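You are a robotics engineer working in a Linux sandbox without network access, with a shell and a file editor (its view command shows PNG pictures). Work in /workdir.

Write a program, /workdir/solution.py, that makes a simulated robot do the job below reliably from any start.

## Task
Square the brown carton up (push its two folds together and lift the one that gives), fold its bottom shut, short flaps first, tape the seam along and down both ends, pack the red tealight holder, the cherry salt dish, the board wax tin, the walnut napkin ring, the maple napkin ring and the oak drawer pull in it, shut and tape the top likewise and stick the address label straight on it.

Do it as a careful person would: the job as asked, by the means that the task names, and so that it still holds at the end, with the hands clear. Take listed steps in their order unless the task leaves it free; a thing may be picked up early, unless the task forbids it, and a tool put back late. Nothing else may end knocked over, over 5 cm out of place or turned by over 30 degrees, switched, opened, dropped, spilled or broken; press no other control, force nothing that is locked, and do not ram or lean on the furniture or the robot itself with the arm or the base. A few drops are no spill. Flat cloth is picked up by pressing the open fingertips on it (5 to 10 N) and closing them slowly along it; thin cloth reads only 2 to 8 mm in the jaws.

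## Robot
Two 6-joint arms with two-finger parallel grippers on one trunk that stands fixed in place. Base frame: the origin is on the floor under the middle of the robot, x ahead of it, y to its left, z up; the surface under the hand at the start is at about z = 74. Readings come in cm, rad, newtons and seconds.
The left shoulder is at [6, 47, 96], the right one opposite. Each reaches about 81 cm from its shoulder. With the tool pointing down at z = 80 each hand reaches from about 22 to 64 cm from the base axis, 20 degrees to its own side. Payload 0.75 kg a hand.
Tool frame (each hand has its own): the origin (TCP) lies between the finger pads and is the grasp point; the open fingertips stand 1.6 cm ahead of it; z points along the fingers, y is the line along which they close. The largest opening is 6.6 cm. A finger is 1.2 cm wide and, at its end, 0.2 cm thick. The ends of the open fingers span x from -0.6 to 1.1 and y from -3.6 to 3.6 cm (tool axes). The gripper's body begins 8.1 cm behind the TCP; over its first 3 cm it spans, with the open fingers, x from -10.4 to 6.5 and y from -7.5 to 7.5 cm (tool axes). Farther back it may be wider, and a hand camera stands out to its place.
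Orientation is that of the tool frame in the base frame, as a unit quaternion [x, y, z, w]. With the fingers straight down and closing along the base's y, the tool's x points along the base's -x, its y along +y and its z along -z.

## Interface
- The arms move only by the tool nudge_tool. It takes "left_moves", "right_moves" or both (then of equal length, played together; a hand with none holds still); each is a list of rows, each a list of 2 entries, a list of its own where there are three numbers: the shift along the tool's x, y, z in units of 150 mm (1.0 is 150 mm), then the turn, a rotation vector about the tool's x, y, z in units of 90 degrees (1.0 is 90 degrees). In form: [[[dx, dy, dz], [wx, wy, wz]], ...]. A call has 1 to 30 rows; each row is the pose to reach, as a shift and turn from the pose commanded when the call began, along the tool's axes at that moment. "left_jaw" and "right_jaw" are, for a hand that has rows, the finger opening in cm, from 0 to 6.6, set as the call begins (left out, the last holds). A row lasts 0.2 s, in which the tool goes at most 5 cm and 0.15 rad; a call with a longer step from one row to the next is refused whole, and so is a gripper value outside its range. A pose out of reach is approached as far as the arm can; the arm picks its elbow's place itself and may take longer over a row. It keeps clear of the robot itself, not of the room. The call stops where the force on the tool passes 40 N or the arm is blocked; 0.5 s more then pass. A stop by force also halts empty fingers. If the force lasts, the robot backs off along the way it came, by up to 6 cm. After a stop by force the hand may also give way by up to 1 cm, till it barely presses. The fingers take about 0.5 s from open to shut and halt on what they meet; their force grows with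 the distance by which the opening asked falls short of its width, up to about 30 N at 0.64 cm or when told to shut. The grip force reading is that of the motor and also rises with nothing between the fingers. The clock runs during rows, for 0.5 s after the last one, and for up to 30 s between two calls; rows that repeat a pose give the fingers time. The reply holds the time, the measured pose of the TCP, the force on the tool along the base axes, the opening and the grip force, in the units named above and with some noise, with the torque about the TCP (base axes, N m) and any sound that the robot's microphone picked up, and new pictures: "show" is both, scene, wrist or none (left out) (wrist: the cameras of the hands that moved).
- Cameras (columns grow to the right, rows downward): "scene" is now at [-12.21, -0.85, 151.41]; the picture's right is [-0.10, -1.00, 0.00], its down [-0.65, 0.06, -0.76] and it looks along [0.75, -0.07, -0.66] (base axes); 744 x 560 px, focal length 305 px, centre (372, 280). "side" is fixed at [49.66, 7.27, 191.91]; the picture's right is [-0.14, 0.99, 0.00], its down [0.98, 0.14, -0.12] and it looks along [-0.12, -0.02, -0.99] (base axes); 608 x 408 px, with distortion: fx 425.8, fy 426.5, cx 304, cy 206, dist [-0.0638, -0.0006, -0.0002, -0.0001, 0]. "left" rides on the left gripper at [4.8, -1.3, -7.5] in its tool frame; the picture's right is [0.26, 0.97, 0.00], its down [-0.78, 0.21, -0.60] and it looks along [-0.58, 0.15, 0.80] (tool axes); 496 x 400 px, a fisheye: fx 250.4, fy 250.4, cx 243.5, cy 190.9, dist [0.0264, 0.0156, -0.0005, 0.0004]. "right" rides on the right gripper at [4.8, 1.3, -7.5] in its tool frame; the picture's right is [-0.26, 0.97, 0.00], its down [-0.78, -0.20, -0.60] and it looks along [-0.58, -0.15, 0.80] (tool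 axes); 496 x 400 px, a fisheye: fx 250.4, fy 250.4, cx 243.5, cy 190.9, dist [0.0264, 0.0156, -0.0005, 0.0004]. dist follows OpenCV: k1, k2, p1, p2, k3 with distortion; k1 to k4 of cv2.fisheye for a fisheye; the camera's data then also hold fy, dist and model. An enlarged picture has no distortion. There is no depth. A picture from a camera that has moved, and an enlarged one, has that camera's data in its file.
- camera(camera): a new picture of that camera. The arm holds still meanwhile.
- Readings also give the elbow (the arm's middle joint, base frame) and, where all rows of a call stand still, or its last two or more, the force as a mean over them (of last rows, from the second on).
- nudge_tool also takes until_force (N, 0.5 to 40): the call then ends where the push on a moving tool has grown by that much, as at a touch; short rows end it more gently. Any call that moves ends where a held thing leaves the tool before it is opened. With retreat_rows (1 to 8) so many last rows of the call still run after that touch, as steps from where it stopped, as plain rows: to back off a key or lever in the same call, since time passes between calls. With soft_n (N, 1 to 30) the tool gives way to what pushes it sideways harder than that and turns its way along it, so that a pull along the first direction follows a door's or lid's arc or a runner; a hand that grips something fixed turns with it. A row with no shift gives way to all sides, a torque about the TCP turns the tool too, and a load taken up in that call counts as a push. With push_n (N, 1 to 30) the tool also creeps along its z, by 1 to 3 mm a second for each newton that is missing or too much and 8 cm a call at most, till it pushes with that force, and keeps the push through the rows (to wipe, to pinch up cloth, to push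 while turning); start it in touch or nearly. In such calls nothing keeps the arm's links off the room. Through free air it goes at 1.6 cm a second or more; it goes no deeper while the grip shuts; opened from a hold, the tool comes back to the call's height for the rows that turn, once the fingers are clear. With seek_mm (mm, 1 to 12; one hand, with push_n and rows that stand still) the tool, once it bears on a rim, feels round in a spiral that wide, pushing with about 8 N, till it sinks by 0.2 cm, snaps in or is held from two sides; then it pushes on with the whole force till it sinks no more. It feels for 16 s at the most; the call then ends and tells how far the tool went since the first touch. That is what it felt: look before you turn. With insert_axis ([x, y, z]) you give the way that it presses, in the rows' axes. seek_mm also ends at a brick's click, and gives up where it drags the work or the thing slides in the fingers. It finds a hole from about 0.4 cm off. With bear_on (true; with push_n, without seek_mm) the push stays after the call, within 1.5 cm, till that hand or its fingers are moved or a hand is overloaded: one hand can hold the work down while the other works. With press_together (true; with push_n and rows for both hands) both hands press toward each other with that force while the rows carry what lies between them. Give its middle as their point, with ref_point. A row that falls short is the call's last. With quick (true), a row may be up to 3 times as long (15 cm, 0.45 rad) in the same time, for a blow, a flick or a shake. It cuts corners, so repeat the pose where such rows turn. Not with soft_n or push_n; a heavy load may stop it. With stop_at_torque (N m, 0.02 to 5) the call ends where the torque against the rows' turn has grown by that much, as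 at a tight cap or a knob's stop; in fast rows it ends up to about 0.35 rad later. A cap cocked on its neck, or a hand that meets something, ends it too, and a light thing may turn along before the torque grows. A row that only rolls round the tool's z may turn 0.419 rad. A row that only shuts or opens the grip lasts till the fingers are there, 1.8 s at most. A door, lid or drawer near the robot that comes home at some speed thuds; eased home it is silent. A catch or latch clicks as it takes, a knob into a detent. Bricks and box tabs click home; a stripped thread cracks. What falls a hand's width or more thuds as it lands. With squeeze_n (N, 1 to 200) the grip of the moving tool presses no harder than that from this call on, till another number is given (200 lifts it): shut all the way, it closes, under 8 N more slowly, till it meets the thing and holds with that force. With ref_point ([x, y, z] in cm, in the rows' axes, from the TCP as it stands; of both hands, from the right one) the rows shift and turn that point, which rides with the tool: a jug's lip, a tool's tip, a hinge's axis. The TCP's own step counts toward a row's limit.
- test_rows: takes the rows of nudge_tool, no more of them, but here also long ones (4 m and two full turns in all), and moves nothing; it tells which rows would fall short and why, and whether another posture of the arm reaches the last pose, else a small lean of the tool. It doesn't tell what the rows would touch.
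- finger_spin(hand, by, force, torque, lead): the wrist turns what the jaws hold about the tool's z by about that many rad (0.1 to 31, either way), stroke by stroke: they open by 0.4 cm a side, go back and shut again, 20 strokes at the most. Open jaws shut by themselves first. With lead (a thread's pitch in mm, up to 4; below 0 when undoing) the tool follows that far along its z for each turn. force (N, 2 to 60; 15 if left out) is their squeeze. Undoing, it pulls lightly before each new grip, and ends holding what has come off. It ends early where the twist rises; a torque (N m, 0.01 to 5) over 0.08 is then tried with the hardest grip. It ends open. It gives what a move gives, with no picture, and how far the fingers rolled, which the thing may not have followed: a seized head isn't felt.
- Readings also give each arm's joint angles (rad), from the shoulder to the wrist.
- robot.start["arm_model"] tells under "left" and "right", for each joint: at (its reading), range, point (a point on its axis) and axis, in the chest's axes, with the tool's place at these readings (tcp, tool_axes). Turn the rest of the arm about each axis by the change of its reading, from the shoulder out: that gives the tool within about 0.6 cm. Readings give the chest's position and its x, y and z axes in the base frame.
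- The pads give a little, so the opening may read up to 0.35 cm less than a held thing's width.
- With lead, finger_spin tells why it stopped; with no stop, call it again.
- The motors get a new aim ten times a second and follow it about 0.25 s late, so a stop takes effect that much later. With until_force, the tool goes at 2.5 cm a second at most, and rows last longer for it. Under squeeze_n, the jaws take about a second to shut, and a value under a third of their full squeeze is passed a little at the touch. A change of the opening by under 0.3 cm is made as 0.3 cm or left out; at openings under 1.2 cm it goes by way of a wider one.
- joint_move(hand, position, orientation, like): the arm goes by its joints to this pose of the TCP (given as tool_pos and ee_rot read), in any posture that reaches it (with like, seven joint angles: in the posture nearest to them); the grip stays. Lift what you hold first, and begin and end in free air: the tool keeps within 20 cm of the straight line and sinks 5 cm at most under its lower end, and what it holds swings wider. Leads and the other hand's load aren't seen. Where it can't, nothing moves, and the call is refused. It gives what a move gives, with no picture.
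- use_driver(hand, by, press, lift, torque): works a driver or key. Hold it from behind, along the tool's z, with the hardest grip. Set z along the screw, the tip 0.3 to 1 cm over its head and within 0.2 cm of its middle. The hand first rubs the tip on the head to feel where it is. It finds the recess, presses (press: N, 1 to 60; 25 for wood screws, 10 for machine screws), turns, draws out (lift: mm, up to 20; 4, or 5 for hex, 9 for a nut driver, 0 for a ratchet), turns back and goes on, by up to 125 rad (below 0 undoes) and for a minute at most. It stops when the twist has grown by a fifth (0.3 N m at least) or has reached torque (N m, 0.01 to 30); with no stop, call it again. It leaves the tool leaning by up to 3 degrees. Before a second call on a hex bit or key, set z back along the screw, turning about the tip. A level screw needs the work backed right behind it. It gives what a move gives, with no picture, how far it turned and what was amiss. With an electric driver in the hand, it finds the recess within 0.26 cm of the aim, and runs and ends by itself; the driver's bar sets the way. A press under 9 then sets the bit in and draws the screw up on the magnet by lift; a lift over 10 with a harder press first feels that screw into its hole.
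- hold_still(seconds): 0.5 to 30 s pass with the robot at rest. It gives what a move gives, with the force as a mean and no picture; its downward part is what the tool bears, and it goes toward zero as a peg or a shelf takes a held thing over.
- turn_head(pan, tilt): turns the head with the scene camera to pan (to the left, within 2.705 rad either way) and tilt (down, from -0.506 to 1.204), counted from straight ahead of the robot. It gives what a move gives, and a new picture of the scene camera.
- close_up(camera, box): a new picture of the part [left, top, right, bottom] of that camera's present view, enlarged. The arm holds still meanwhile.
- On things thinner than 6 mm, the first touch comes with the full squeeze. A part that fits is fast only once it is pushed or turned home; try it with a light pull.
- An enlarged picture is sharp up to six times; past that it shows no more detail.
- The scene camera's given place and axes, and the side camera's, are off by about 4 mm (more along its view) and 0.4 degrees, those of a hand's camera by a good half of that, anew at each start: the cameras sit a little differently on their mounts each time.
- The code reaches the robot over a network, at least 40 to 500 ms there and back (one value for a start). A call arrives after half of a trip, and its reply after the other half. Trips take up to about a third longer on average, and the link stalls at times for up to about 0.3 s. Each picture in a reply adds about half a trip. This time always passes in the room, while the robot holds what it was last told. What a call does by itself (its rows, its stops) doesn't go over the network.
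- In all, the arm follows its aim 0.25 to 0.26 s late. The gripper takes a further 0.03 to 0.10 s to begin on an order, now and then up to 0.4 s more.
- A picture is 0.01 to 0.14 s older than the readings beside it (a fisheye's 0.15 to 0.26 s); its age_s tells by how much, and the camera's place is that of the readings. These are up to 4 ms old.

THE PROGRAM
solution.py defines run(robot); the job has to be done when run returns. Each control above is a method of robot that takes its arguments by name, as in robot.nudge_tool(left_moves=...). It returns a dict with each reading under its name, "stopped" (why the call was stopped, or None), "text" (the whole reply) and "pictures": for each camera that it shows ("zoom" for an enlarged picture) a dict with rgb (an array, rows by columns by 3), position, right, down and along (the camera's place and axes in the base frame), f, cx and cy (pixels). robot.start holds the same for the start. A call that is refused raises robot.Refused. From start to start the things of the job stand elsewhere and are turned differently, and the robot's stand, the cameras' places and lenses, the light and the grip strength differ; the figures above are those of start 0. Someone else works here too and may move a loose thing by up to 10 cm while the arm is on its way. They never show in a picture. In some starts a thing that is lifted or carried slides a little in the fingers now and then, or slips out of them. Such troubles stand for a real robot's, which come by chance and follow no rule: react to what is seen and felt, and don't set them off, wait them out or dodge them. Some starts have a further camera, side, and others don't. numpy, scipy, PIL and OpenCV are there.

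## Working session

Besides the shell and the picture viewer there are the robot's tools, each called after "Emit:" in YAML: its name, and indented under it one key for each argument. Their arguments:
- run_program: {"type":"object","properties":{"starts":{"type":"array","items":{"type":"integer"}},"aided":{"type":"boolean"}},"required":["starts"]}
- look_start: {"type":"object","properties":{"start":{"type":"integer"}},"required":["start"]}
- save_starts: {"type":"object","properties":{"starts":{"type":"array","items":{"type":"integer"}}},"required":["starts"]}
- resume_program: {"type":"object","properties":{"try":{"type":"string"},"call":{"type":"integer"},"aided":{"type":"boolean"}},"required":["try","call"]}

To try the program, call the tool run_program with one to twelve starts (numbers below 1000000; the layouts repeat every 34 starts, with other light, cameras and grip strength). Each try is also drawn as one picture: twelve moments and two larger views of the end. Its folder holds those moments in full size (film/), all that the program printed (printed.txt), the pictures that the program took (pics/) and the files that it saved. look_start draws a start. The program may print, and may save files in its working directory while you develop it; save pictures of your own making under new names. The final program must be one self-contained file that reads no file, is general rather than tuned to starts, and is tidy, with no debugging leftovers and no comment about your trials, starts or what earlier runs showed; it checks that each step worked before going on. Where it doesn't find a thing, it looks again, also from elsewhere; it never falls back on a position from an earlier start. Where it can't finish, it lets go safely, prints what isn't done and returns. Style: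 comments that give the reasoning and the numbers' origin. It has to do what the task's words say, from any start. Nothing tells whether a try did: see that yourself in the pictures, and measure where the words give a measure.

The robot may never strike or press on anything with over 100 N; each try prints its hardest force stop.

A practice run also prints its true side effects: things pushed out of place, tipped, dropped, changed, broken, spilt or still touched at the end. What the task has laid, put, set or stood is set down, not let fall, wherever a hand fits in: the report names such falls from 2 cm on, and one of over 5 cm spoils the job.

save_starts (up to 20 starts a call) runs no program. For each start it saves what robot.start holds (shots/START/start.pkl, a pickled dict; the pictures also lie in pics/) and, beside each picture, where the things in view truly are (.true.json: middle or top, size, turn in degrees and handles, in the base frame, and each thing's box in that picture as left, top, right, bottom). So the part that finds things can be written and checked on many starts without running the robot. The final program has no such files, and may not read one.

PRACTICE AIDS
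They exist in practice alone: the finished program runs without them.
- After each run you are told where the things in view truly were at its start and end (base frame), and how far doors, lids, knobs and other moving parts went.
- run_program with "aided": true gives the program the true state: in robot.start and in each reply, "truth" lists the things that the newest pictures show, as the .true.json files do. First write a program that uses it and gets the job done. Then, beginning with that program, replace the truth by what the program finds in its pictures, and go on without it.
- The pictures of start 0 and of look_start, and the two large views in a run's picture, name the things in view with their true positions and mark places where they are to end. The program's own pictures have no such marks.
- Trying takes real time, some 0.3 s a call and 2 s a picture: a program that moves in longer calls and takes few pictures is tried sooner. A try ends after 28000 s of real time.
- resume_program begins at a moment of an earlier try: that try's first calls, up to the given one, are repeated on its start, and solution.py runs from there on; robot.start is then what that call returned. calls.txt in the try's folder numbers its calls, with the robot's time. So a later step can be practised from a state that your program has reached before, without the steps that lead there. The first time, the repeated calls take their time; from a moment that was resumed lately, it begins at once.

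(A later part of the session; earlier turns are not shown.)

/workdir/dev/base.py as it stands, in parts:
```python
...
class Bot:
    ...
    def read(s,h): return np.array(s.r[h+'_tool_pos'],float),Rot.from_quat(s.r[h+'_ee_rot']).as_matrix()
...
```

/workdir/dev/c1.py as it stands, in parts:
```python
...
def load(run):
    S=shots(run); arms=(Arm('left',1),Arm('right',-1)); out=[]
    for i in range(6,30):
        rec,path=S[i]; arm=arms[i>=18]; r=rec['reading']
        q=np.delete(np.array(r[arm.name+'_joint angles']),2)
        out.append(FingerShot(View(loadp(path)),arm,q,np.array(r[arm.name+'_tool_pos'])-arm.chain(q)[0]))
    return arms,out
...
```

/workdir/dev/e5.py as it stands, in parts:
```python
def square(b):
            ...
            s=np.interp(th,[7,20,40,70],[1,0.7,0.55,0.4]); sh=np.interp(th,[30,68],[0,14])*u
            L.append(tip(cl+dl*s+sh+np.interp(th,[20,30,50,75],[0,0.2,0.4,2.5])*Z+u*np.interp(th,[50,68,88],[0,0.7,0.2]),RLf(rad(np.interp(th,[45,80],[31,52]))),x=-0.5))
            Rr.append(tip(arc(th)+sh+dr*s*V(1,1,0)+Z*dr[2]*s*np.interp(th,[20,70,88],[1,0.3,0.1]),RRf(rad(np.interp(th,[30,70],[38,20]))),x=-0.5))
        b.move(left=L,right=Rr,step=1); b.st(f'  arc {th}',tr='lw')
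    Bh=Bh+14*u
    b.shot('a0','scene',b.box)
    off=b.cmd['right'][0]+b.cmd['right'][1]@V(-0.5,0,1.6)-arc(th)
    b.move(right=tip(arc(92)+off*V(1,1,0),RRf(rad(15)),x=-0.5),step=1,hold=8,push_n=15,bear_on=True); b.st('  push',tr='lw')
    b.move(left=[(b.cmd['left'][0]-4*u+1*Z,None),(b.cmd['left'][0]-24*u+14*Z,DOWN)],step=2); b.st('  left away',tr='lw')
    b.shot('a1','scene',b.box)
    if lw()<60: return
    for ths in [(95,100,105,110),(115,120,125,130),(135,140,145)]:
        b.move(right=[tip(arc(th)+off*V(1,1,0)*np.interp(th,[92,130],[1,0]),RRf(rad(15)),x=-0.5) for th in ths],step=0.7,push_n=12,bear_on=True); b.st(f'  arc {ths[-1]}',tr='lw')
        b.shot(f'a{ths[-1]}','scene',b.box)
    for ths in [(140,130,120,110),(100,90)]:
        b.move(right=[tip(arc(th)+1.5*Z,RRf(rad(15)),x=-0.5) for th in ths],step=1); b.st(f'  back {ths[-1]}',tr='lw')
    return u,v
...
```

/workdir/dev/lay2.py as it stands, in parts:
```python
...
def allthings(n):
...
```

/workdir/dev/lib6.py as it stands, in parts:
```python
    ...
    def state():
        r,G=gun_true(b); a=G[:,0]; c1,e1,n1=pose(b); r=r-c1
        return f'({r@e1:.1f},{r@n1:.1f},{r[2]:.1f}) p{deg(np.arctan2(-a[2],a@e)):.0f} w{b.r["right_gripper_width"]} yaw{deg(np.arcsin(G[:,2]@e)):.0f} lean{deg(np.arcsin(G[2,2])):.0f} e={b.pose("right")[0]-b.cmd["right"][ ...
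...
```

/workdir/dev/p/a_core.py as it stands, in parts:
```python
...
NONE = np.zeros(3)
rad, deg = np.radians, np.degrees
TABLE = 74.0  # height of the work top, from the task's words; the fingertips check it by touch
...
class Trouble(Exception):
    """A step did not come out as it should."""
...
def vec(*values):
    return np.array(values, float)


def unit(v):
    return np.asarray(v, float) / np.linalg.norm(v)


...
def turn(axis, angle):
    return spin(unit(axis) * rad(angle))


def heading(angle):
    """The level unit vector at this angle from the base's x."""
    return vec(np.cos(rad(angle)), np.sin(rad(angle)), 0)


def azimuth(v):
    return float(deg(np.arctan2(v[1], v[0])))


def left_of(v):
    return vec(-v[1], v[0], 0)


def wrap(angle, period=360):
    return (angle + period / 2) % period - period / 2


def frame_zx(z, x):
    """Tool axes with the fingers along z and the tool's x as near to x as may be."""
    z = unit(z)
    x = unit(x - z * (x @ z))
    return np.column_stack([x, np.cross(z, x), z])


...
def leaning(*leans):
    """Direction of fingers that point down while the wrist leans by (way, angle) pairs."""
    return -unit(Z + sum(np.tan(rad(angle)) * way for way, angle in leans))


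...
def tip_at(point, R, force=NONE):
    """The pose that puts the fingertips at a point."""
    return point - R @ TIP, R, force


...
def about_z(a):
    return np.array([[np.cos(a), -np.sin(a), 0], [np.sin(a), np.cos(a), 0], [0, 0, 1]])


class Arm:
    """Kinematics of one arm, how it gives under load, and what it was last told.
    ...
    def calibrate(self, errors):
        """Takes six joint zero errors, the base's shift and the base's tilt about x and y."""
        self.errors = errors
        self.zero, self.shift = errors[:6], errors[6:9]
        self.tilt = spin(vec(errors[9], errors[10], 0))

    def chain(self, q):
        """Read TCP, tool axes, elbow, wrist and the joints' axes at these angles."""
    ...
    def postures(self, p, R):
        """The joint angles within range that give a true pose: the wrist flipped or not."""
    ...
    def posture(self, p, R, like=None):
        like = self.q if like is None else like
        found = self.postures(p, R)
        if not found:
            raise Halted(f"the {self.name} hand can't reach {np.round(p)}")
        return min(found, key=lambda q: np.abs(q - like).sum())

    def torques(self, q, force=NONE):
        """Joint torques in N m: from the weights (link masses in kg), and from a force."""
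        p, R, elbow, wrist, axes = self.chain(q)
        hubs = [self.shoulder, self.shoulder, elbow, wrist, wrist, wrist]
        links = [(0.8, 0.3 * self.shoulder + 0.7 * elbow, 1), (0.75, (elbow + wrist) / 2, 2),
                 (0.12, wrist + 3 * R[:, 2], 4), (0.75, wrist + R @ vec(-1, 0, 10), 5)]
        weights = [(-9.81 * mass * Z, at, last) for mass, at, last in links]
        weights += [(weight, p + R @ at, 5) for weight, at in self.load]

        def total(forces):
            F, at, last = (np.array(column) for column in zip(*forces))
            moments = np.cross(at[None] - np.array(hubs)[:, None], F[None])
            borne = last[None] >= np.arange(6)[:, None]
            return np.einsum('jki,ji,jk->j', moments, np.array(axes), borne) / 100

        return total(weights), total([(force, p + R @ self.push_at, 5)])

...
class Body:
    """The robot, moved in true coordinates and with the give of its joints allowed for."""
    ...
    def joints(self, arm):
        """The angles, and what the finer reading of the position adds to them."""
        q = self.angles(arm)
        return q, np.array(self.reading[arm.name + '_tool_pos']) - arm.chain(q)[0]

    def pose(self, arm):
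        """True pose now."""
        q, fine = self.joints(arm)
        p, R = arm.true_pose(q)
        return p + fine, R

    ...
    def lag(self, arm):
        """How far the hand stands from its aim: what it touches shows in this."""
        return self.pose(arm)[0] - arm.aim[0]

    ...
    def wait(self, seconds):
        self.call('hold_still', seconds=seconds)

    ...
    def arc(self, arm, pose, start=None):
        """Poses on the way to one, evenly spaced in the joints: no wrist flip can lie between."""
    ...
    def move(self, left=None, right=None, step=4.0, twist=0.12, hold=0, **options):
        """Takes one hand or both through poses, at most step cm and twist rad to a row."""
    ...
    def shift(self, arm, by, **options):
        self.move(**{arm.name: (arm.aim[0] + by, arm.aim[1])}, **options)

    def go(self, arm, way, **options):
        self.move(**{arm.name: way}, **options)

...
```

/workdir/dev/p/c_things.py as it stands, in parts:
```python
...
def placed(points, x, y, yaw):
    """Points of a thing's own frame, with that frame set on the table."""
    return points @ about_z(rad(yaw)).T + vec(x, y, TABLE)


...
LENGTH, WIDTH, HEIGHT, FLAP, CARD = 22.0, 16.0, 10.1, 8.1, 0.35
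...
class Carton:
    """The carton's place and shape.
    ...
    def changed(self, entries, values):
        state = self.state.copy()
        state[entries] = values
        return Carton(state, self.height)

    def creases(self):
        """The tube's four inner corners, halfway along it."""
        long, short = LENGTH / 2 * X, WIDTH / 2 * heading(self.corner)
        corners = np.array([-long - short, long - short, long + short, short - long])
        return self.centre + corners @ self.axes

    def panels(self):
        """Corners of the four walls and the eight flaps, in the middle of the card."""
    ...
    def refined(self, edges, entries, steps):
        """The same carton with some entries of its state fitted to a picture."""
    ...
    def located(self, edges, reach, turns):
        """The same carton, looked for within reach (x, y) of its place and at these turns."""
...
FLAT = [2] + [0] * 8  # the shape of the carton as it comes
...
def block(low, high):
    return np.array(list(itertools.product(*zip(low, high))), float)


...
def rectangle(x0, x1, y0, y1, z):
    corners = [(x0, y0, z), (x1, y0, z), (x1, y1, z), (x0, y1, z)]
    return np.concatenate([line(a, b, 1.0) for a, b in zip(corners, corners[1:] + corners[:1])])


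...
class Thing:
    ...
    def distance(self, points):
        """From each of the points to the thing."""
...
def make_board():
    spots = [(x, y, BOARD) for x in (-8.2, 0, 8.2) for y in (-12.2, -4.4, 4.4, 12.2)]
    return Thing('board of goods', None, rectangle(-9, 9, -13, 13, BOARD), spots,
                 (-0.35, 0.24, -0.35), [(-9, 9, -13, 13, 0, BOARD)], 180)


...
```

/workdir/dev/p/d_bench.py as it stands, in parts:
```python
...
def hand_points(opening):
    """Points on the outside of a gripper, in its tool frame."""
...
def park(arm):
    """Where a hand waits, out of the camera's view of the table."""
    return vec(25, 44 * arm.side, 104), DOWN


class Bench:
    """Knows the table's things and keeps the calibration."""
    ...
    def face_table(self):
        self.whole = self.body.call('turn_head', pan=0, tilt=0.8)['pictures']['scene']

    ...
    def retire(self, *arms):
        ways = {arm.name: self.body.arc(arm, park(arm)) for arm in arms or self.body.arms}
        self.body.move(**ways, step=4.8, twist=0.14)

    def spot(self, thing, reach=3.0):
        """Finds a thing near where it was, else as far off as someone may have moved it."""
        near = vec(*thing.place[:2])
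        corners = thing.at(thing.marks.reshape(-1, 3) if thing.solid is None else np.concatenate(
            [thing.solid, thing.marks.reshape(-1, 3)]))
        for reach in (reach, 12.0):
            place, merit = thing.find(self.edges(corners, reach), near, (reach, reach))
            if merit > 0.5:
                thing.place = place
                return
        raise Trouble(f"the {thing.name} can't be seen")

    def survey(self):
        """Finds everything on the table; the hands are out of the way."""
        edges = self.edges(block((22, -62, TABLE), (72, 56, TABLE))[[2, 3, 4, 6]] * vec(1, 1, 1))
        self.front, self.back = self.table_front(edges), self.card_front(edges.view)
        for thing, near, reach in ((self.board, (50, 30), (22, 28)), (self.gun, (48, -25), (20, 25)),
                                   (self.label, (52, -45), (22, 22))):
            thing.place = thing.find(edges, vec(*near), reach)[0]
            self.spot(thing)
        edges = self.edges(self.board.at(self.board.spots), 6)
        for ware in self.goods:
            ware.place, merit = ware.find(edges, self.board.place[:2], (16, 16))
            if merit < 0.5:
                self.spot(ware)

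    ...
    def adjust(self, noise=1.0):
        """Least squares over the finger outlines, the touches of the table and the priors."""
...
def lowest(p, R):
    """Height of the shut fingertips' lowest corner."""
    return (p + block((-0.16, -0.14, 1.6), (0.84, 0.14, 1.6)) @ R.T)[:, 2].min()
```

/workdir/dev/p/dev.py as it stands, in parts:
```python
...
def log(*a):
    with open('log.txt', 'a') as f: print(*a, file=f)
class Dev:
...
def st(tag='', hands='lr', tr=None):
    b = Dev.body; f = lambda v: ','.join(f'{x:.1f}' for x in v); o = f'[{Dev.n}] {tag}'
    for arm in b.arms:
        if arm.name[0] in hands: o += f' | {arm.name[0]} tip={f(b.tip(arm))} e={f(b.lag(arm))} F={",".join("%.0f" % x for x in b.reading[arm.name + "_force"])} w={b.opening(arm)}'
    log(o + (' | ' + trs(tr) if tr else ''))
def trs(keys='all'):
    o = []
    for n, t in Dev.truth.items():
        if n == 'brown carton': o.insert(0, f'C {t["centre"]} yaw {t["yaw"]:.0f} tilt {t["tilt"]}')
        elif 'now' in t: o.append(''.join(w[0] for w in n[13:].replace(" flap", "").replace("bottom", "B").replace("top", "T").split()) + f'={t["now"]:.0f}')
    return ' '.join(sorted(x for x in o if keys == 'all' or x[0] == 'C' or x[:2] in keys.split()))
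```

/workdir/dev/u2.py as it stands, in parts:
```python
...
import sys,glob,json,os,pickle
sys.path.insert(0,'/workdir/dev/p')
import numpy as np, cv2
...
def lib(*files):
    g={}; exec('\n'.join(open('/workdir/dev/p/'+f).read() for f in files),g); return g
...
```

```bash
cd /workdir/dev; python3 - <<'E'
s=open('p/c_things.py').read()
s=s.replace("(-0.35, 0.24, -0.35)","(-0.28, 0.2, -0.35)")
open('p/c_things.py','w').write(s)
s=open('p/d_bench.py').read()
s=s.replace("block((22, -62, TABLE), (72, 56, TABLE))[[2, 3, 4, 6]] * vec(1, 1, 1))","[(21, 0, TABLE), (78, 0, TABLE), (45, -66, TABLE), (45, 60, TABLE)])")
s=s.replace("if merit > 0.5:","if merit > 0.4:")
open('p/d_bench.py','w').write(s)
E
cat > p/e_square.py <<'E'


# ---------------------------------------------------------------------------------------------
# The job
# ---------------------------------------------------------------------------------------------

CORNER = vec(-0.16, 0, 1.6)  # the inner corner of the shut fingertips, in the tool frame


def chisel(point, way, tilt, force=NONE):
    """Shut fingers that lean back from a push along a way, their inner corner at a point."""
    R = frame_zx(leaning((-way, tilt)), -way)
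    return point - R @ CORNER, R, force


def corner_height(tilt):
    """How high that corner is when the 1 cm wide tip rests on the table."""
    return np.sin(rad(tilt))


class Job:
    # The flat carton's left fold lies on the table, and its right one 0.55 cm over it. It opens
    # only if it is pushed close to the creases, so each hand leans till its corner is at that height.
    TILTS = 27, 45

    def __init__(self, robot):
        self.body = Body(robot)
        self.left, self.right = self.body.arms
        self.bench = Bench(self.body)
        self.carton = None

    def see_carton(self, shape=(), reach=2.0, least=0.4):
        """Finds the carton again, farther afield if need be, and fits the named state entries."""
        for reach, turns in ((reach, (-4, 0, 4)), (12, range(-45, 46, 5))):
            edges = self.bench.edges(self.carton.panels(), reach + 1)
            carton = self.carton.located(edges, (reach, reach), turns)
            if shape:
                carton = carton.refined(edges, [0, 1, 2, *shape], [0.4, 0.4, 1] + [4] * len(shape))
            if carton.fit > least:
                self.carton = carton
                return edges
        raise Trouble("the carton isn't where or how it should be")

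    def find_flat_carton(self):
        edges = self.bench.edges(block((22, -36, TABLE), (66, 36, TABLE)))
        self.carton = Carton([44, 0, 0] + FLAT).located(edges, (16, 22), range(-180, 180, 3))
        self.see_carton()

    # ----- squaring up -----

    def fold_poses(self, carton, along, gaps, lifts=(0, 0), forces=(NONE, NONE)):
        """Both hands at the flat carton's folds, some way along them, out from them and up."""
        left, _, right, _ = carton.creases() + along * carton.n
        return [chisel(vec(*fold[:2], TABLE + corner_height(tilt) + lift) - gap * way, way, tilt, force)
                for fold, way, tilt, gap, lift, force
                in zip((left, right), (carton.e, -carton.e), self.TILTS, gaps, lifts, forces)]

    def squeezing_place(self):
        """The nearest place for the flat carton, and along its folds, where both hands fit."""
        bench, here = self.bench, self.carton.state[:3]
        model = Carton([0, 0, 0] + FLAT)
        outline = rectangle(-19, 19, -13.2, 13.2, 0.5).mean(axis=1)[::2]
        options = []
        for along in (0, -3):
            poses = self.fold_poses(model, along, (1, 1))
            hands = np.concatenate([p + hand_points(0) @ R.T for p, R, _ in poses]) - TABLE * Z
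            hands = hands[hands[:, 2] < 10]
            tips = np.array([(x, along, 0) for x in (-20, 20)])
            places = [here] + list(itertools.product(
                np.arange(32.5, 50, 1.5), here[1] + np.arange(-12, 13), range(-120, -59, 6)))
            for yaw in set(place[2] for place in places):
                group = np.array([place for place in places if place[2] == yaw])
                shifts = (group * vec(1, 1, 0))[:, None]
                room = np.min([bench.room(placed(hands, 0, 0, yaw) + shifts, without=[bench.board]),
                               bench.room(placed(outline, 0, 0, yaw) + shifts) + 1,
                               (placed(tips, 0, 0, yaw) + shifts)[..., 0].min(axis=1) - bench.front - 1,
                               bench.board.distance(placed(tips, 0, 0, yaw) + shifts).min(axis=1) - 1],
                              axis=0)
                effort = np.hypot(*(group - here)[:, :2].T) + 0.2 * abs(wrap(yaw - here[2]))
                merit = np.minimum(room, 2.2) - 0.03 * effort - 0.01 * abs(wrap(yaw + 90))
                merit += 1.0 * (effort == 0) * (room > 1.2) * (abs(wrap(yaw + 90)) < 35)
                options += [(m - 0.01 * abs(along), r, tuple(g), along) for m, r, g in zip(merit, room, group)]
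        options.sort(reverse=True)
        tight = min(bench.room(placed(outline, *here)), 0.3) - 0.5
        for _, room, place, along in options[:400]:
            change = np.r_[place[:2] - here[:2], wrap(place[2] - here[2])]
            if all(bench.room(placed(outline, *(here + change * i / 8))) > tight for i in range(1, 8)):
                return change, along, room
        raise Trouble('there is no room for the hands beside the carton')

    def drag(self, change):
        """Slides the flat carton under the open fingertips, which grip card better than wood does."""
        body, carton = self.body, self.carton
        spot = carton.centre - 5 * carton.e - 3 * carton.n
        spot[2] = TABLE + 1.15
        arm = min(body.arms, key=lambda arm: np.linalg.norm(spot - arm.shoulder))
        inward = unit((spot - arm.shoulder) * vec(1, 1, 0))
        R = frame_zx(leaning((-inward, 8)), -inward)

        def pressing(share, force):
            T = turn(Z, change[2] * share)
            return tip_at(carton.centre + T @ (spot - carton.centre) + share * change * vec(1, 1, 0),
                          T @ R, force)

        body.go(arm, body.arc(arm, tip_at(spot + 10 * Z, R)), **{arm.name + '_jaw': 6.6})
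        rubbing = -3 * change * vec(1, 1, 0) / max(np.hypot(*change[:2]), 2)
        body.go(arm, [tip_at(spot + Z, R), pressing(0, 8 * Z)], step=1.5, hold=1)
        log_press(self)
        body.go(arm, [pressing(i / 4, 8 * Z + rubbing) for i in range(5)] + [pressing(1, 8 * Z)],
                step=1, twist=0.06, hold=1)
        p, R, _ = arm.aim
        body.go(arm, [(p + Z, R), (p + 12 * Z, R)], step=2)
        self.bench.retire(arm)

    def make_room(self):
        for _ in range(4):
            change, along, room = self.squeezing_place()
            log('place', self.carton.state[:3], change, along, f'room {room:.1f}')
            if not change.any():
                break
            self.drag(change)
            self.carton = self.carton.changed([0, 1, 2], self.carton.state[:3] + change)
            self.see_carton()
            st('dragged', '', 'lw')
        return along

    def hands(self, poses, **options):
        """Moves both hands through a list of (left pose, right pose)."""
        self.body.move(*map(list, zip(*poses)), **options)

    def reach(self, poses, **options):
        """Takes both hands to poses through free air."""
        self.body.move(*(self.body.arc(arm, pose) for arm, pose in zip(self.body.arms, poses)),
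                       step=4.8, twist=0.14, **options)

    def feel_table(self, along):
        """Sets both tips down beside the folds; the touch ties the calibration to the table."""
        body = self.body
        self.hands([self.fold_poses(self.carton, along, (1, 1), (lift, lift)) for lift in (1.5, -1.1)],
                   step=1.5, hold=1)
        for arm in body.arms:
            if not 0.3 < body.lag(arm)[2] < 2.0:
                raise Trouble(f"the {arm.name} hand didn't meet the table where it should")
            self.bench.touches.append((arm, *body.joints(arm)))
        log('touch', [round(lowest(*body.pose(arm)) - TABLE, 2) for arm in body.arms])
        self.bench.adjust()
        log('after', [round(lowest(*body.pose(arm)) - TABLE, 2) for arm in body.arms])

    def corners(self):
        return [p + R @ CORNER for p, R in map(self.body.pose, self.body.arms)]

    def squeeze(self, along):
        """Pushes the folds together and lifts the right one. Tells whether the carton gave."""
        carton = self.carton
        u = carton.e

        def pushing(force, lift):
            line_of_push = unit(38 * u + lift * Z)
            return self.fold_poses(carton, along, (0, 0), (0, lift),
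                                   (-force * line_of_push + 3 * Z, force * line_of_push + 2 * Z * (lift == 0)))

        self.hands([self.fold_poses(carton, along, (gap, gap), (0.4, 0.4)) for gap in (1, 0.5)]
                   + [self.fold_poses(carton, along, (0.3, 0.3), forces=(2 * Z, 2 * Z))], step=1)
        log_fold(self, 'near')
        for force, lift in ((8, 0), (12, 0), (12, 1.2), (16, 1.5), (20, 2), (23, 2), (26, 2.5)):
            self.hands([pushing(force, lift)], step=0.7, hold=1)
            log_fold(self, f'F{force} {lift}')
            left, right = self.corners()
            if np.linalg.norm(right - left) < LENGTH + WIDTH - 0.9:
                return True
        return False

    def open_up(self, goal, along):
        """Takes the right fold round the crease next to it, past square to the card's stop.

        The creases spring back by 45 degrees, so 135 leaves 90. Meanwhile both hands slide the
        carton to a goal (x, y, yaw) with room for the left hand, which has to lean away.
        """
        left, right = self.corners()
        span = np.linalg.norm(right - left)
        first = deg(np.arccos(np.clip((span ** 2 - LENGTH ** 2 - WIDTH ** 2) / (2 * LENGTH * WIDTH), -1, 1)))
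        first = min(first, 40)
        yaw = azimuth(right - left)
        end = vec(*goal[:2], 0) + along * left_of(heading(goal[2])) - LENGTH / 2 * heading(goal[2])

        def at(angle):
            share = np.interp(angle, [first, 70], [0, 1])
            u = heading(yaw + share * wrap(goal[2] - yaw))
            A = vec(*(left + share * (end - left))[:2], TABLE + CARD)
            wall = u * np.cos(rad(angle)) + Z * np.sin(rad(angle))
            C = A + LENGTH * u + WIDTH * wall
            diagonal = np.interp(angle, [10, 25, 50, 90, 105], [14, 11, 8, 6, 0]) * unit(C - A)
            down = np.interp(angle, [75, 88, 100, 135], [0, 12, 12, 8]) * Z
            tilt = np.interp(angle, [45, 80], [self.TILTS[0], 52])
            rise = max(corner_height(tilt) + np.interp(angle, [first, first + 8], [0, 0.3]) - CARD,
                       np.interp(angle, [50, 75], [0, 2.5]))
            return (chisel(A + rise * (Z + u / np.tan(rad(max(angle, 50)))) * (angle > 50) + rise * Z * (angle <= 50),
                           u, tilt, -(diagonal @ u) * u),
                    chisel(C, -u, np.interp(angle, [30, 70, 90], [self.TILTS[1], 22, 15]), diagonal + down))

        for last in (50, 70, 80, 90):
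            self.hands([at(angle) for angle in np.linspace(first if last == 50 else before, last, 4)[1:]], step=1)
            before = last
            log_fold(self, f'arc {last}')
        p, R, _ = self.left.aim
        u = heading(goal[2])
        self.body.go(self.left, [(p - 3 * u + 2 * Z, R), (p - 12 * u + 14 * Z, R)], step=2)
        self.bench.retire(self.left)
        log_fold(self, 'left away')
        for angles in ((95, 100, 105, 110), (115, 120, 125, 130), (135, 140)):
            self.body.go(self.right, [at(angle)[1] for angle in angles], step=1)
            log_fold(self, f'arc {angles[-1]}')
        self.body.wait(12)
        self.body.go(self.right, [(p + 1.5 * Z, R) for p, R, _ in (at(a)[1] for a in range(135, 85, -10))], step=1)
        self.body.shift(self.right, 4 * u + 6 * Z, step=1.5)
        log_fold(self, 'free')
        self.bench.retire(self.right)
        self.carton = Carton([*goal, 90] + [0] * 8)

    def square_up(self):
        along = self.make_room()
        self.reach(self.fold_poses(self.carton, along, (1, 1), (9, 9)), left_jaw=0, right_jaw=0)
        self.feel_table(along)
        self.see_carton()
        if not self.squeeze(along):
            raise Trouble("the carton didn't open")
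        carton = self.carton
        self.open_up((37.5, carton.centre[1] - 2, -90), along)
        self.see_carton(shape=[3], reach=4)
E
cat >> p/dev.py <<'E'
def log_fold(job, tag):
    l, r = job.corners(); b = job.body
    log(f'  [{Dev.n}] {tag}: h {l[2]-74:.2f},{r[2]-74:.2f} span {np.linalg.norm(r-l):.2f} lag', b.lag(job.left).round(1), b.lag(job.right).round(1), 'F', *[f'{np.linalg.norm(b.reading[h+"_force"][:2]):.0f}' for h in ('left', 'right')], trs('lw')[2:])
def log_press(job): st('pressed', '', 'lw')
def start_no(robot):
    import json
    p = np.array(robot.start['left_tool_pos'] + robot.start['right_tool_pos']); f = robot.start['pictures']['scene']['f']
    c = [t for t in robot.start['truth'] if t['name'] == 'address label']
    best = []
    for n in range(34):
        d = json.load(open(glob.glob(f'/workdir/shots/{n}/pics/*scene.json')[0])); best.append((np.abs(np.subtract(d['position'], robot.start['pictures']['scene']['position'])).sum() + abs(d['f'] - f), n))
    return min(best)[1]
def save(job, tag):
    rb = job.body.robot; rd = job.body.reading; job.body.robot = None; job.body.reading = {k: v for k, v in rd.items() if k not in ('pictures', 'arm_model')}
    def flat(o, memo={}): return o
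    import copyreg, io
    class P(pickle.Pickler):
        def reducer_override(s, o):
            if type(o).__name__ in CLASSES and not isinstance(o, type): return (eval, (f"__import__('types').SimpleNamespace(cls_='{type(o).__name__}')",), o.__dict__)
            return NotImplemented
    with open(f'ck_{tag}.pkl', 'wb') as f: P(f).dump((job, Dev.n, Dev.seen))
    job.body.robot = rb; job.body.reading = rd; log(f'== {tag} at call {Dev.n}')
CLASSES = ('Job', 'Body', 'Arm', 'Bench', 'Carton', 'Thing', 'FingerShot', 'View')
def revive(o, memo):
    if id(o) in memo: return memo[id(o)]
    if hasattr(o, 'cls_'):
        n = memo[id(o)] = object.__new__(globals()[o.cls_]); n.__dict__.update({k: revive(v, memo) for k, v in o.__dict__.items() if k != 'cls_'}); return n
    if type(o) in (list, tuple): return type(o)(revive(v, memo) for v in o)
    if type(o) is dict: return {k: revive(v, memo) for k, v in o.items()}
    return o
def restore(robot, run, tag):
    raw, Dev.n, Dev.seen = pickle.load(open(glob.glob(f'/workdir/runs/{run}/ck_{tag}.pkl')[0], 'rb'))
    job = revive(raw, {}); fresh = Job.__new__(Job)
    job.body.robot = robot; Dev.body = job.body
    return job
E
cat > p/x2.py <<'E'
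def run(robot):
    job=Job(robot); Dev.body=job.body; n=start_no(robot)
    Job.TILTS=[(27,45),(23,45),(31,38),(23,52)][n%4]; log('start',n,Job.TILTS)
    try:
        job.bench.retire(); job.bench.face_table(); job.bench.calibrate(); job.bench.survey(); job.find_flat_carton()
        log('front',job.bench.front,'card',job.bench.back); save(job,'seen')
        job.square_up(); log('seen',job.carton.state[:4],f'{job.carton.fit:.2f}',trs('lw')); save(job,'square')
    except Trouble as t: log('TROUBLE',t); st('x',tr='lw')
E
cat > c6.py <<'E'
from u2 import *
import time; from lay2 import allthings
g=lib('a_core.py','b_sight.py','c_things.py','d_bench.py','e_square.py'); globals().update(g)
def fake(n):
    T=allthings(n); job=Job.__new__(Job); B=job.bench=Bench(None); B.front=28 if n in (1,5,8,9) or n>11 else 23.5; B.back=68
    pl=lambda k,off=vec(0,0,0),d=0:np.r_[(vec(*T[k]['centre'])+about_z(rad(T[k]['yaw']))@off)[:2],T[k]['yaw']+d]
    for w in B.goods: w.place=pl(w.name) if w.name in T else vec(99,99,0)
    B.board.place=pl('order board') if 'order board' in T else np.r_[np.mean([w.place[:2] for w in B.goods if w.place[0]<99],axis=0),T['red tealight holder']['yaw']+90]
    B.label.place=pl('address label',d=90); B.gun.place=pl('red tape gun',vec(3.5,.9,0)) if 'red tape gun' in T else vec(B.label.place[0]-6,B.label.place[1]+20,0)
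    job.carton=Carton(list(pl('brown carton',8*X))+FLAT); return job
if __name__=='__main__':
  for n in range(34):
    job=fake(n); t=time.time()
    try: c,a,r=job.squeezing_place(); print(n,job.carton.state[:3],'->',job.carton.state[:3]+c,a,f'room {r:.1f} {time.time()-t:.1f}s')
    except Trouble as e: print(n,e)
E
python3 c6.py
```

```text
0 [ 38.69   2.68 -98.  ] -> [ 37.     5.68 -96.  ] -3 room 2.5 0.8s
1 [ 46.4  -0.1 -90. ] -> [ 40.    7.9 -90. ] -3 room 2.7 0.8s
2 [ 46.25  -1.2  -99.  ] -> [  44.5    1.8 -120. ] -3 room 1.1 0.8s
3 [ 35.2   -2.89 -77.  ] -> [ 47.5    1.11 -66.  ] 0 room 1.2 0.8s
4 [  42.07    5.6  -105.71] -> [  42.07    5.6  -105.71] -3 room 1.2 0.7s
5 [ 44.51   2.81 -74.  ] -> [ 37.     6.81 -96.  ] -3 room 2.3 0.8s
6 [ 44.76   0.53 -82.52] -> [  43.      3.53 -108.  ] 0 room 2.2 0.7s
7 [ 45.74  -2.8  -91.72] -> [ 37.    6.2 -96. ] 0 room 1.0 0.8s
8 [ 49.58   2.   -88.  ] -> [ 37.   9. -90.] -3 room 1.0 0.8s
9 [  41.27    1.05 -101.  ] -> [ 38.5    6.05 -90.  ] 0 room 2.4 0.7s
10 [  44.07   -2.47 -105.  ] -> [ 32.5    6.53 -90.  ] -3 room 1.9 0.8s
11 [ 47.14  -2.   -89.  ] -> [ 40.  10. -90.] -3 room 1.0 0.7s
12 [ 47. -12. -90.] -> [ 37.  -2. -90.] -3 room 2.7 0.9s
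13 [ 36.88  -0.3  -88.  ] -> [ 44.5   1.7 -66. ] 0 room 2.3 0.7s
14 [ 42.   3. -90.] -> [ 34.  13. -90.] -3 room 1.0 0.8s
15 [ 43.3  -11.06 -71.  ] -> [ 43.    -8.06 -60.  ] 0 room 2.4 0.8s
16 [ 38.73   1.16 -97.  ] -> [ 32.5   10.16 -90.  ] 0 room 2.0 0.8s
17 [ 44.83   3.55 -79.  ] -> [ 49.     2.55 -72.  ] 0 room 1.7 0.8s
18 [ 42.  -7. -90.] -> [ 35.5   1.  -96. ] -3 room 1.2 0.7s
19 [  44.59   -7.59 -106.  ] -> [  38.5     0.41 -102.  ] -3 room 2.3 0.8s
20 [  43.37  -16.15 -101.  ] -> [ 34.    -4.15 -90.  ] -3 room 2.0 0.7s
21 [ 41.51 -12.09 -64.  ] -> [ 43.    -7.09 -60.  ] 0 room 2.7 0.7s
22 [ 47.16  -0.3  -91.  ] -> [ 44.5   3.7 -90. ] -3 room 2.3 0.7s
23 [46.2  -0.74 -1.  ] -> [ 37.    -0.74 -90.  ] -3 room 2.0 0.7s
24 [  33.76    5.45 -107.  ] -> [ 41.5    5.45 -60.  ] 0 room 2.2 0.8s
25 [  40.87   -2.28 -121.46] -> [  40.     -0.28 -108.  ] -3 room 1.5 0.7s
26 [ 47.84  -3.76 -84.  ] -> [ 32.5    6.24 -90.  ] 0 room 2.3 0.8s
27 [ 37.14  10.4  -89.  ] -> [  46.     7.4 -120. ] -3 room 2.0 0.7s
28 [ 50.77 -13.33 -75.  ] -> [ 35.5   -8.33 -90.  ] -3 room 2.3 0.7s
29 [ 41.54 -13.98 -94.  ] -> [ 38.5   -7.98 -96.  ] -3 room 0.4 0.9s
30 [ 47.23  -4.54 -97.  ] -> [ 40.     0.46 -96.  ] -3 room 2.3 0.7s
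31 [ 42.5   -1.17 -85.  ] -> [  46.      1.83 -120.  ] -3 room 2.4 0.9s
32 [ 44.95   4.4  -99.  ] -> [  44.5    5.4 -120. ] -3 room 1.8 0.7s
33 [ 47.  -2. -90.] -> [ 37.   8. -90.] -3 room 2.7 0.8s
```

```bash
cd /workdir/dev; cat > mock3.py <<'E'
"""kinematic dry run of the job on the layouts: python3 mock3.py [layouts]"""
from u2 import *
import time,traceback; from lay2 import allthings
FILES=sorted(f for f in os.listdir('/workdir/dev/p') if f[1]=='_' and f.endswith('.py'))
g=lib(*FILES); globals().update(g)
for k in ('log','st','log_fold','log_press','save','note','trs','shot'): g[k]=lambda *a,**k:''
class MB(Body):
    def __init__(s):
        s.left,s.right=s.arms=Arm('left',1),Arm('right',-1); s.heard=[]; s.rec=[]; s.tag=''; s.w={'left':6.6,'right':6.6}; s.calls=0
        for a in s.arms: a.q=a.posture(*park(a),like=a.NATURAL); a.aim=park(a)+(NONE,); a.sent=a.chain(a.q)[:2]
    def call(s,c,**k):
        s.calls+=1
        for h in s.w: s.w[h]=k.get(h+'_jaw',s.w[h])
        return dict(stopped=None,text='')
    def joints(s,a): return a.q,NONE
    def angles(s,a): return a.q
    def opening(s,a): return s.w[a.name]
    def move(s,*a,**k):
        for h in s.w: s.w[h]=k.get(h+'_jaw',s.w[h])
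        return Body.move(s,*a,**k)
    def plan(s,ways,*a):
        rows=Body.plan(s,ways,*a); tag=[f.name for f in traceback.extract_stack() if f.name in Job.__dict__ and f.name not in('hands','reach')][-1:]
        for r in rows: s.rec.append((''.join(tag),{a:(r[a][1:3] if a in r else (a.aim,a.q))+(s.w[a.name],bool(a.load)) for a in s.arms},list(r)))
        return rows
def fake(n):
    T=allthings(n); job=Job.__new__(Job); Body_=g['Body']; g['Body']=lambda r:MB(); job.__init__(None); g['Body']=Body_
    B=job.bench; B.front=28 if n in (1,5,8,9) or n>11 else 23.5; B.back=68
    if os.path.exists(f'/workdir/dev/fronts/{n}'): B.front,B.back=eval(open(f'/workdir/dev/fronts/{n}').read())
    pl=lambda k,off=vec(0,0,0),d=0:np.r_[(vec(*T[k]['centre'])+about_z(rad(T[k]['yaw']))@off)[:2],T[k]['yaw']+d]
    for w in B.goods: w.place=pl(w.name) if w.name in T else vec(99,99,0)
    B.board.place=pl('order board') if 'order board' in T else np.r_[np.mean([w.place[:2] for w in B.goods if w.place[0]<99],axis=0),T['red tealight holder']['yaw']+90]
    B.label.place=pl('address label',d=90); B.gun.place=pl('red tape gun',vec(3.5,.9,0)) if 'red tape gun' in T else vec(B.label.place[0]-6,B.label.place[1]+20,0)
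    job.carton=Carton(list(pl('brown carton',8*X))+FLAT)
    job.see_carton=lambda *a,**k:None; B.spot=lambda *a,**k:None; job.feel_table=lambda *a:None
    def squeeze(along): job.hands([job.fold_poses(job.carton,along,(0,0))]); return True
    job.squeeze=squeeze
    return job
def report(job,skip=lambda tag,arm:()):
    out={}; B=job.bench
    for tag,row,moved in job.body.rec:
        P={}
        for a,((p,R,F),q,w,load) in row.items():
            el,wr=a.chain(q)[2:4]; P[a]=p+hand_points(w)@R.T
            P[a]=np.r_[P[a],[el+(wr-el)*t-3*Z for t in np.linspace(0,1,8)]]
            o=out.setdefault(tag,dict(room=9,hands=9,lim=99,q5=99,deck=9,table=9))
            if a in moved:
                o['room']=min([o['room']]+[t.distance(P[a]).min() for t in [B.gun,B.label]+B.goods if t not in skip(tag,a)]+[(B.back-P[a][:,0]+99*(P[a][:,1]>25)).min()])
                o['deck']=min(o['deck'],np.maximum(P[a][:,0]-18,P[a][:,2]-83).min()); o['table']=min(o['table'],P[a][16:,2].min()-74)
                o['lim']=min(o['lim'],deg(np.minimum(q-a.LOW,a.HIGH-q)).min()); o['q5']=min(o['q5'],deg(abs(q[4])))
        a,b=P.values(); o['hands']=min(o['hands'],np.linalg.norm(a[:,None]-b,axis=2).min())
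    lim=dict(room=1.2,hands=3,lim=8,q5=12,deck=1.5,table=1.5)
    return '; '.join(t+' '+' '.join(f'{k}={v:.1f}' for k,v in o.items() if v<lim[k]) for t,o in out.items() if any(v<lim[k] for k,v in o.items()))
def main(steps,skip=lambda job:lambda tag,arm:()):
    for n in [int(a) for a in sys.argv[1:]] or range(34):
        job=fake(n); e=''
        try: steps(job)
        except Trouble as t: e='TROUBLE '+str(t)+' in '+[f.name for f in traceback.extract_tb(t.__traceback__) if f.name in Job.__dict__ and f.name not in('hands','reach')][-1]
        print(n,job.body.calls,report(job,skip(job)),e)
if __name__=='__main__': main(lambda job:job.square_up())
E
time python3 mock3.py
```

```text
0 20  
1 20  
2 20 squeeze lim=1.0; open_up room=1.0 lim=2.9 
3 20 square_up room=1.2; squeeze lim=1.0; open_up room=0.5 lim=4.6 
4 15  
5 20  
6 20  
7 20  
8 20  
9 20  
10 20  
11 20  
12 20  
13 20  
14 15 open_up room=0.0 TROUBLE the right hand can't reach [35. 11. 87.] in open_up
15 20 squeeze q5=7.8; open_up room=1.0 q5=8.5 
16 20 open_up lim=4.7 
17 20 squeeze lim=5.9; open_up room=0.6 
18 20  
19 20  
20 20  
21 20 squeeze q5=7.1; open_up q5=7.9 
22 20  
23 21 drag lim=5.0 
24 20 squeeze lim=2.8 q5=9.9; open_up room=1.1 lim=6.0 q5=11.2 
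25 20 squeeze lim=5.6; open_up lim=7.8 
26 20  
27 20 square_up q5=10.1; squeeze lim=2.5; open_up lim=5.2 
28 20  
29 20 open_up room=1.0 
30 20  
31 20 squeeze lim=3.1; open_up room=0.7 lim=5.2 
32 21 squeeze lim=0.5; open_up lim=2.8 
33 20  
real	0m48.112s
user	0m46.842s
sys	0m1.404s
```

```bash
cd /workdir/dev; python3 - <<'E'
s=open('p/e_square.py').read()
s=s.replace("range(-120, -59, 6)","range(-114, -65, 6)")
s=s.replace('''            if all(bench.room(placed(outline, *(here + change * i / 8))) > tight for i in range(1, 8)):
''','''            poses = self.fold_poses(Carton([*place] + FLAT), along, (1, 1))
            if (all(arm.ease(*pose[:2]) > 8 for arm, pose in zip(self.body.arms, poses)) and
                    all(bench.room(placed(outline, *(here + change * i / 8))) > tight for i in range(1, 8))):
''')
s=s.replace("(37.5, carton.centre[1] - 2, -90)","(37.5, min(carton.centre[1] - 2, 7), -90)").replace("np.interp(angle, [first, 70], [0, 1])","np.interp(angle, [max(first, 25), 70], [0, 1])")
open('p/e_square.py','w').write(s)
s=open('p/a_core.py').read()
s=s.replace('''    def torques(self''','''    def ease(self, p, R):
        """Degrees from the nearest joint stop, or from a straight elbow or wrist, in a pose."""
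        return max((deg(min(*(q - self.LOW), *(self.HIGH - q), q[2] - self.BEND, q[4] - 0.1))
                    for q in self.postures(p, R)), default=-90)

    def torques(self''')
open('p/a_core.py','w').write(s)
E
python3 mock3.py 2 3 14 15 17 21 24 25 27 31 32; cd p; ./mk [a-w]_*.py dev.py x2.py
```

```text
2 20 open_up room=0.8 
3 20 squeeze room=0.9; open_up room=-0.3 
14 20 open_up room=0.0 
15 20  
17 20 squeeze room=0.9 
21 20  
24 20 open_up room=0.8 
25 20  
27 20  
31 20 squeeze room=0.9; open_up room=0.9 
32 20 squeeze room=1.0; open_up room=0.5 
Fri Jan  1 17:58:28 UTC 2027
```

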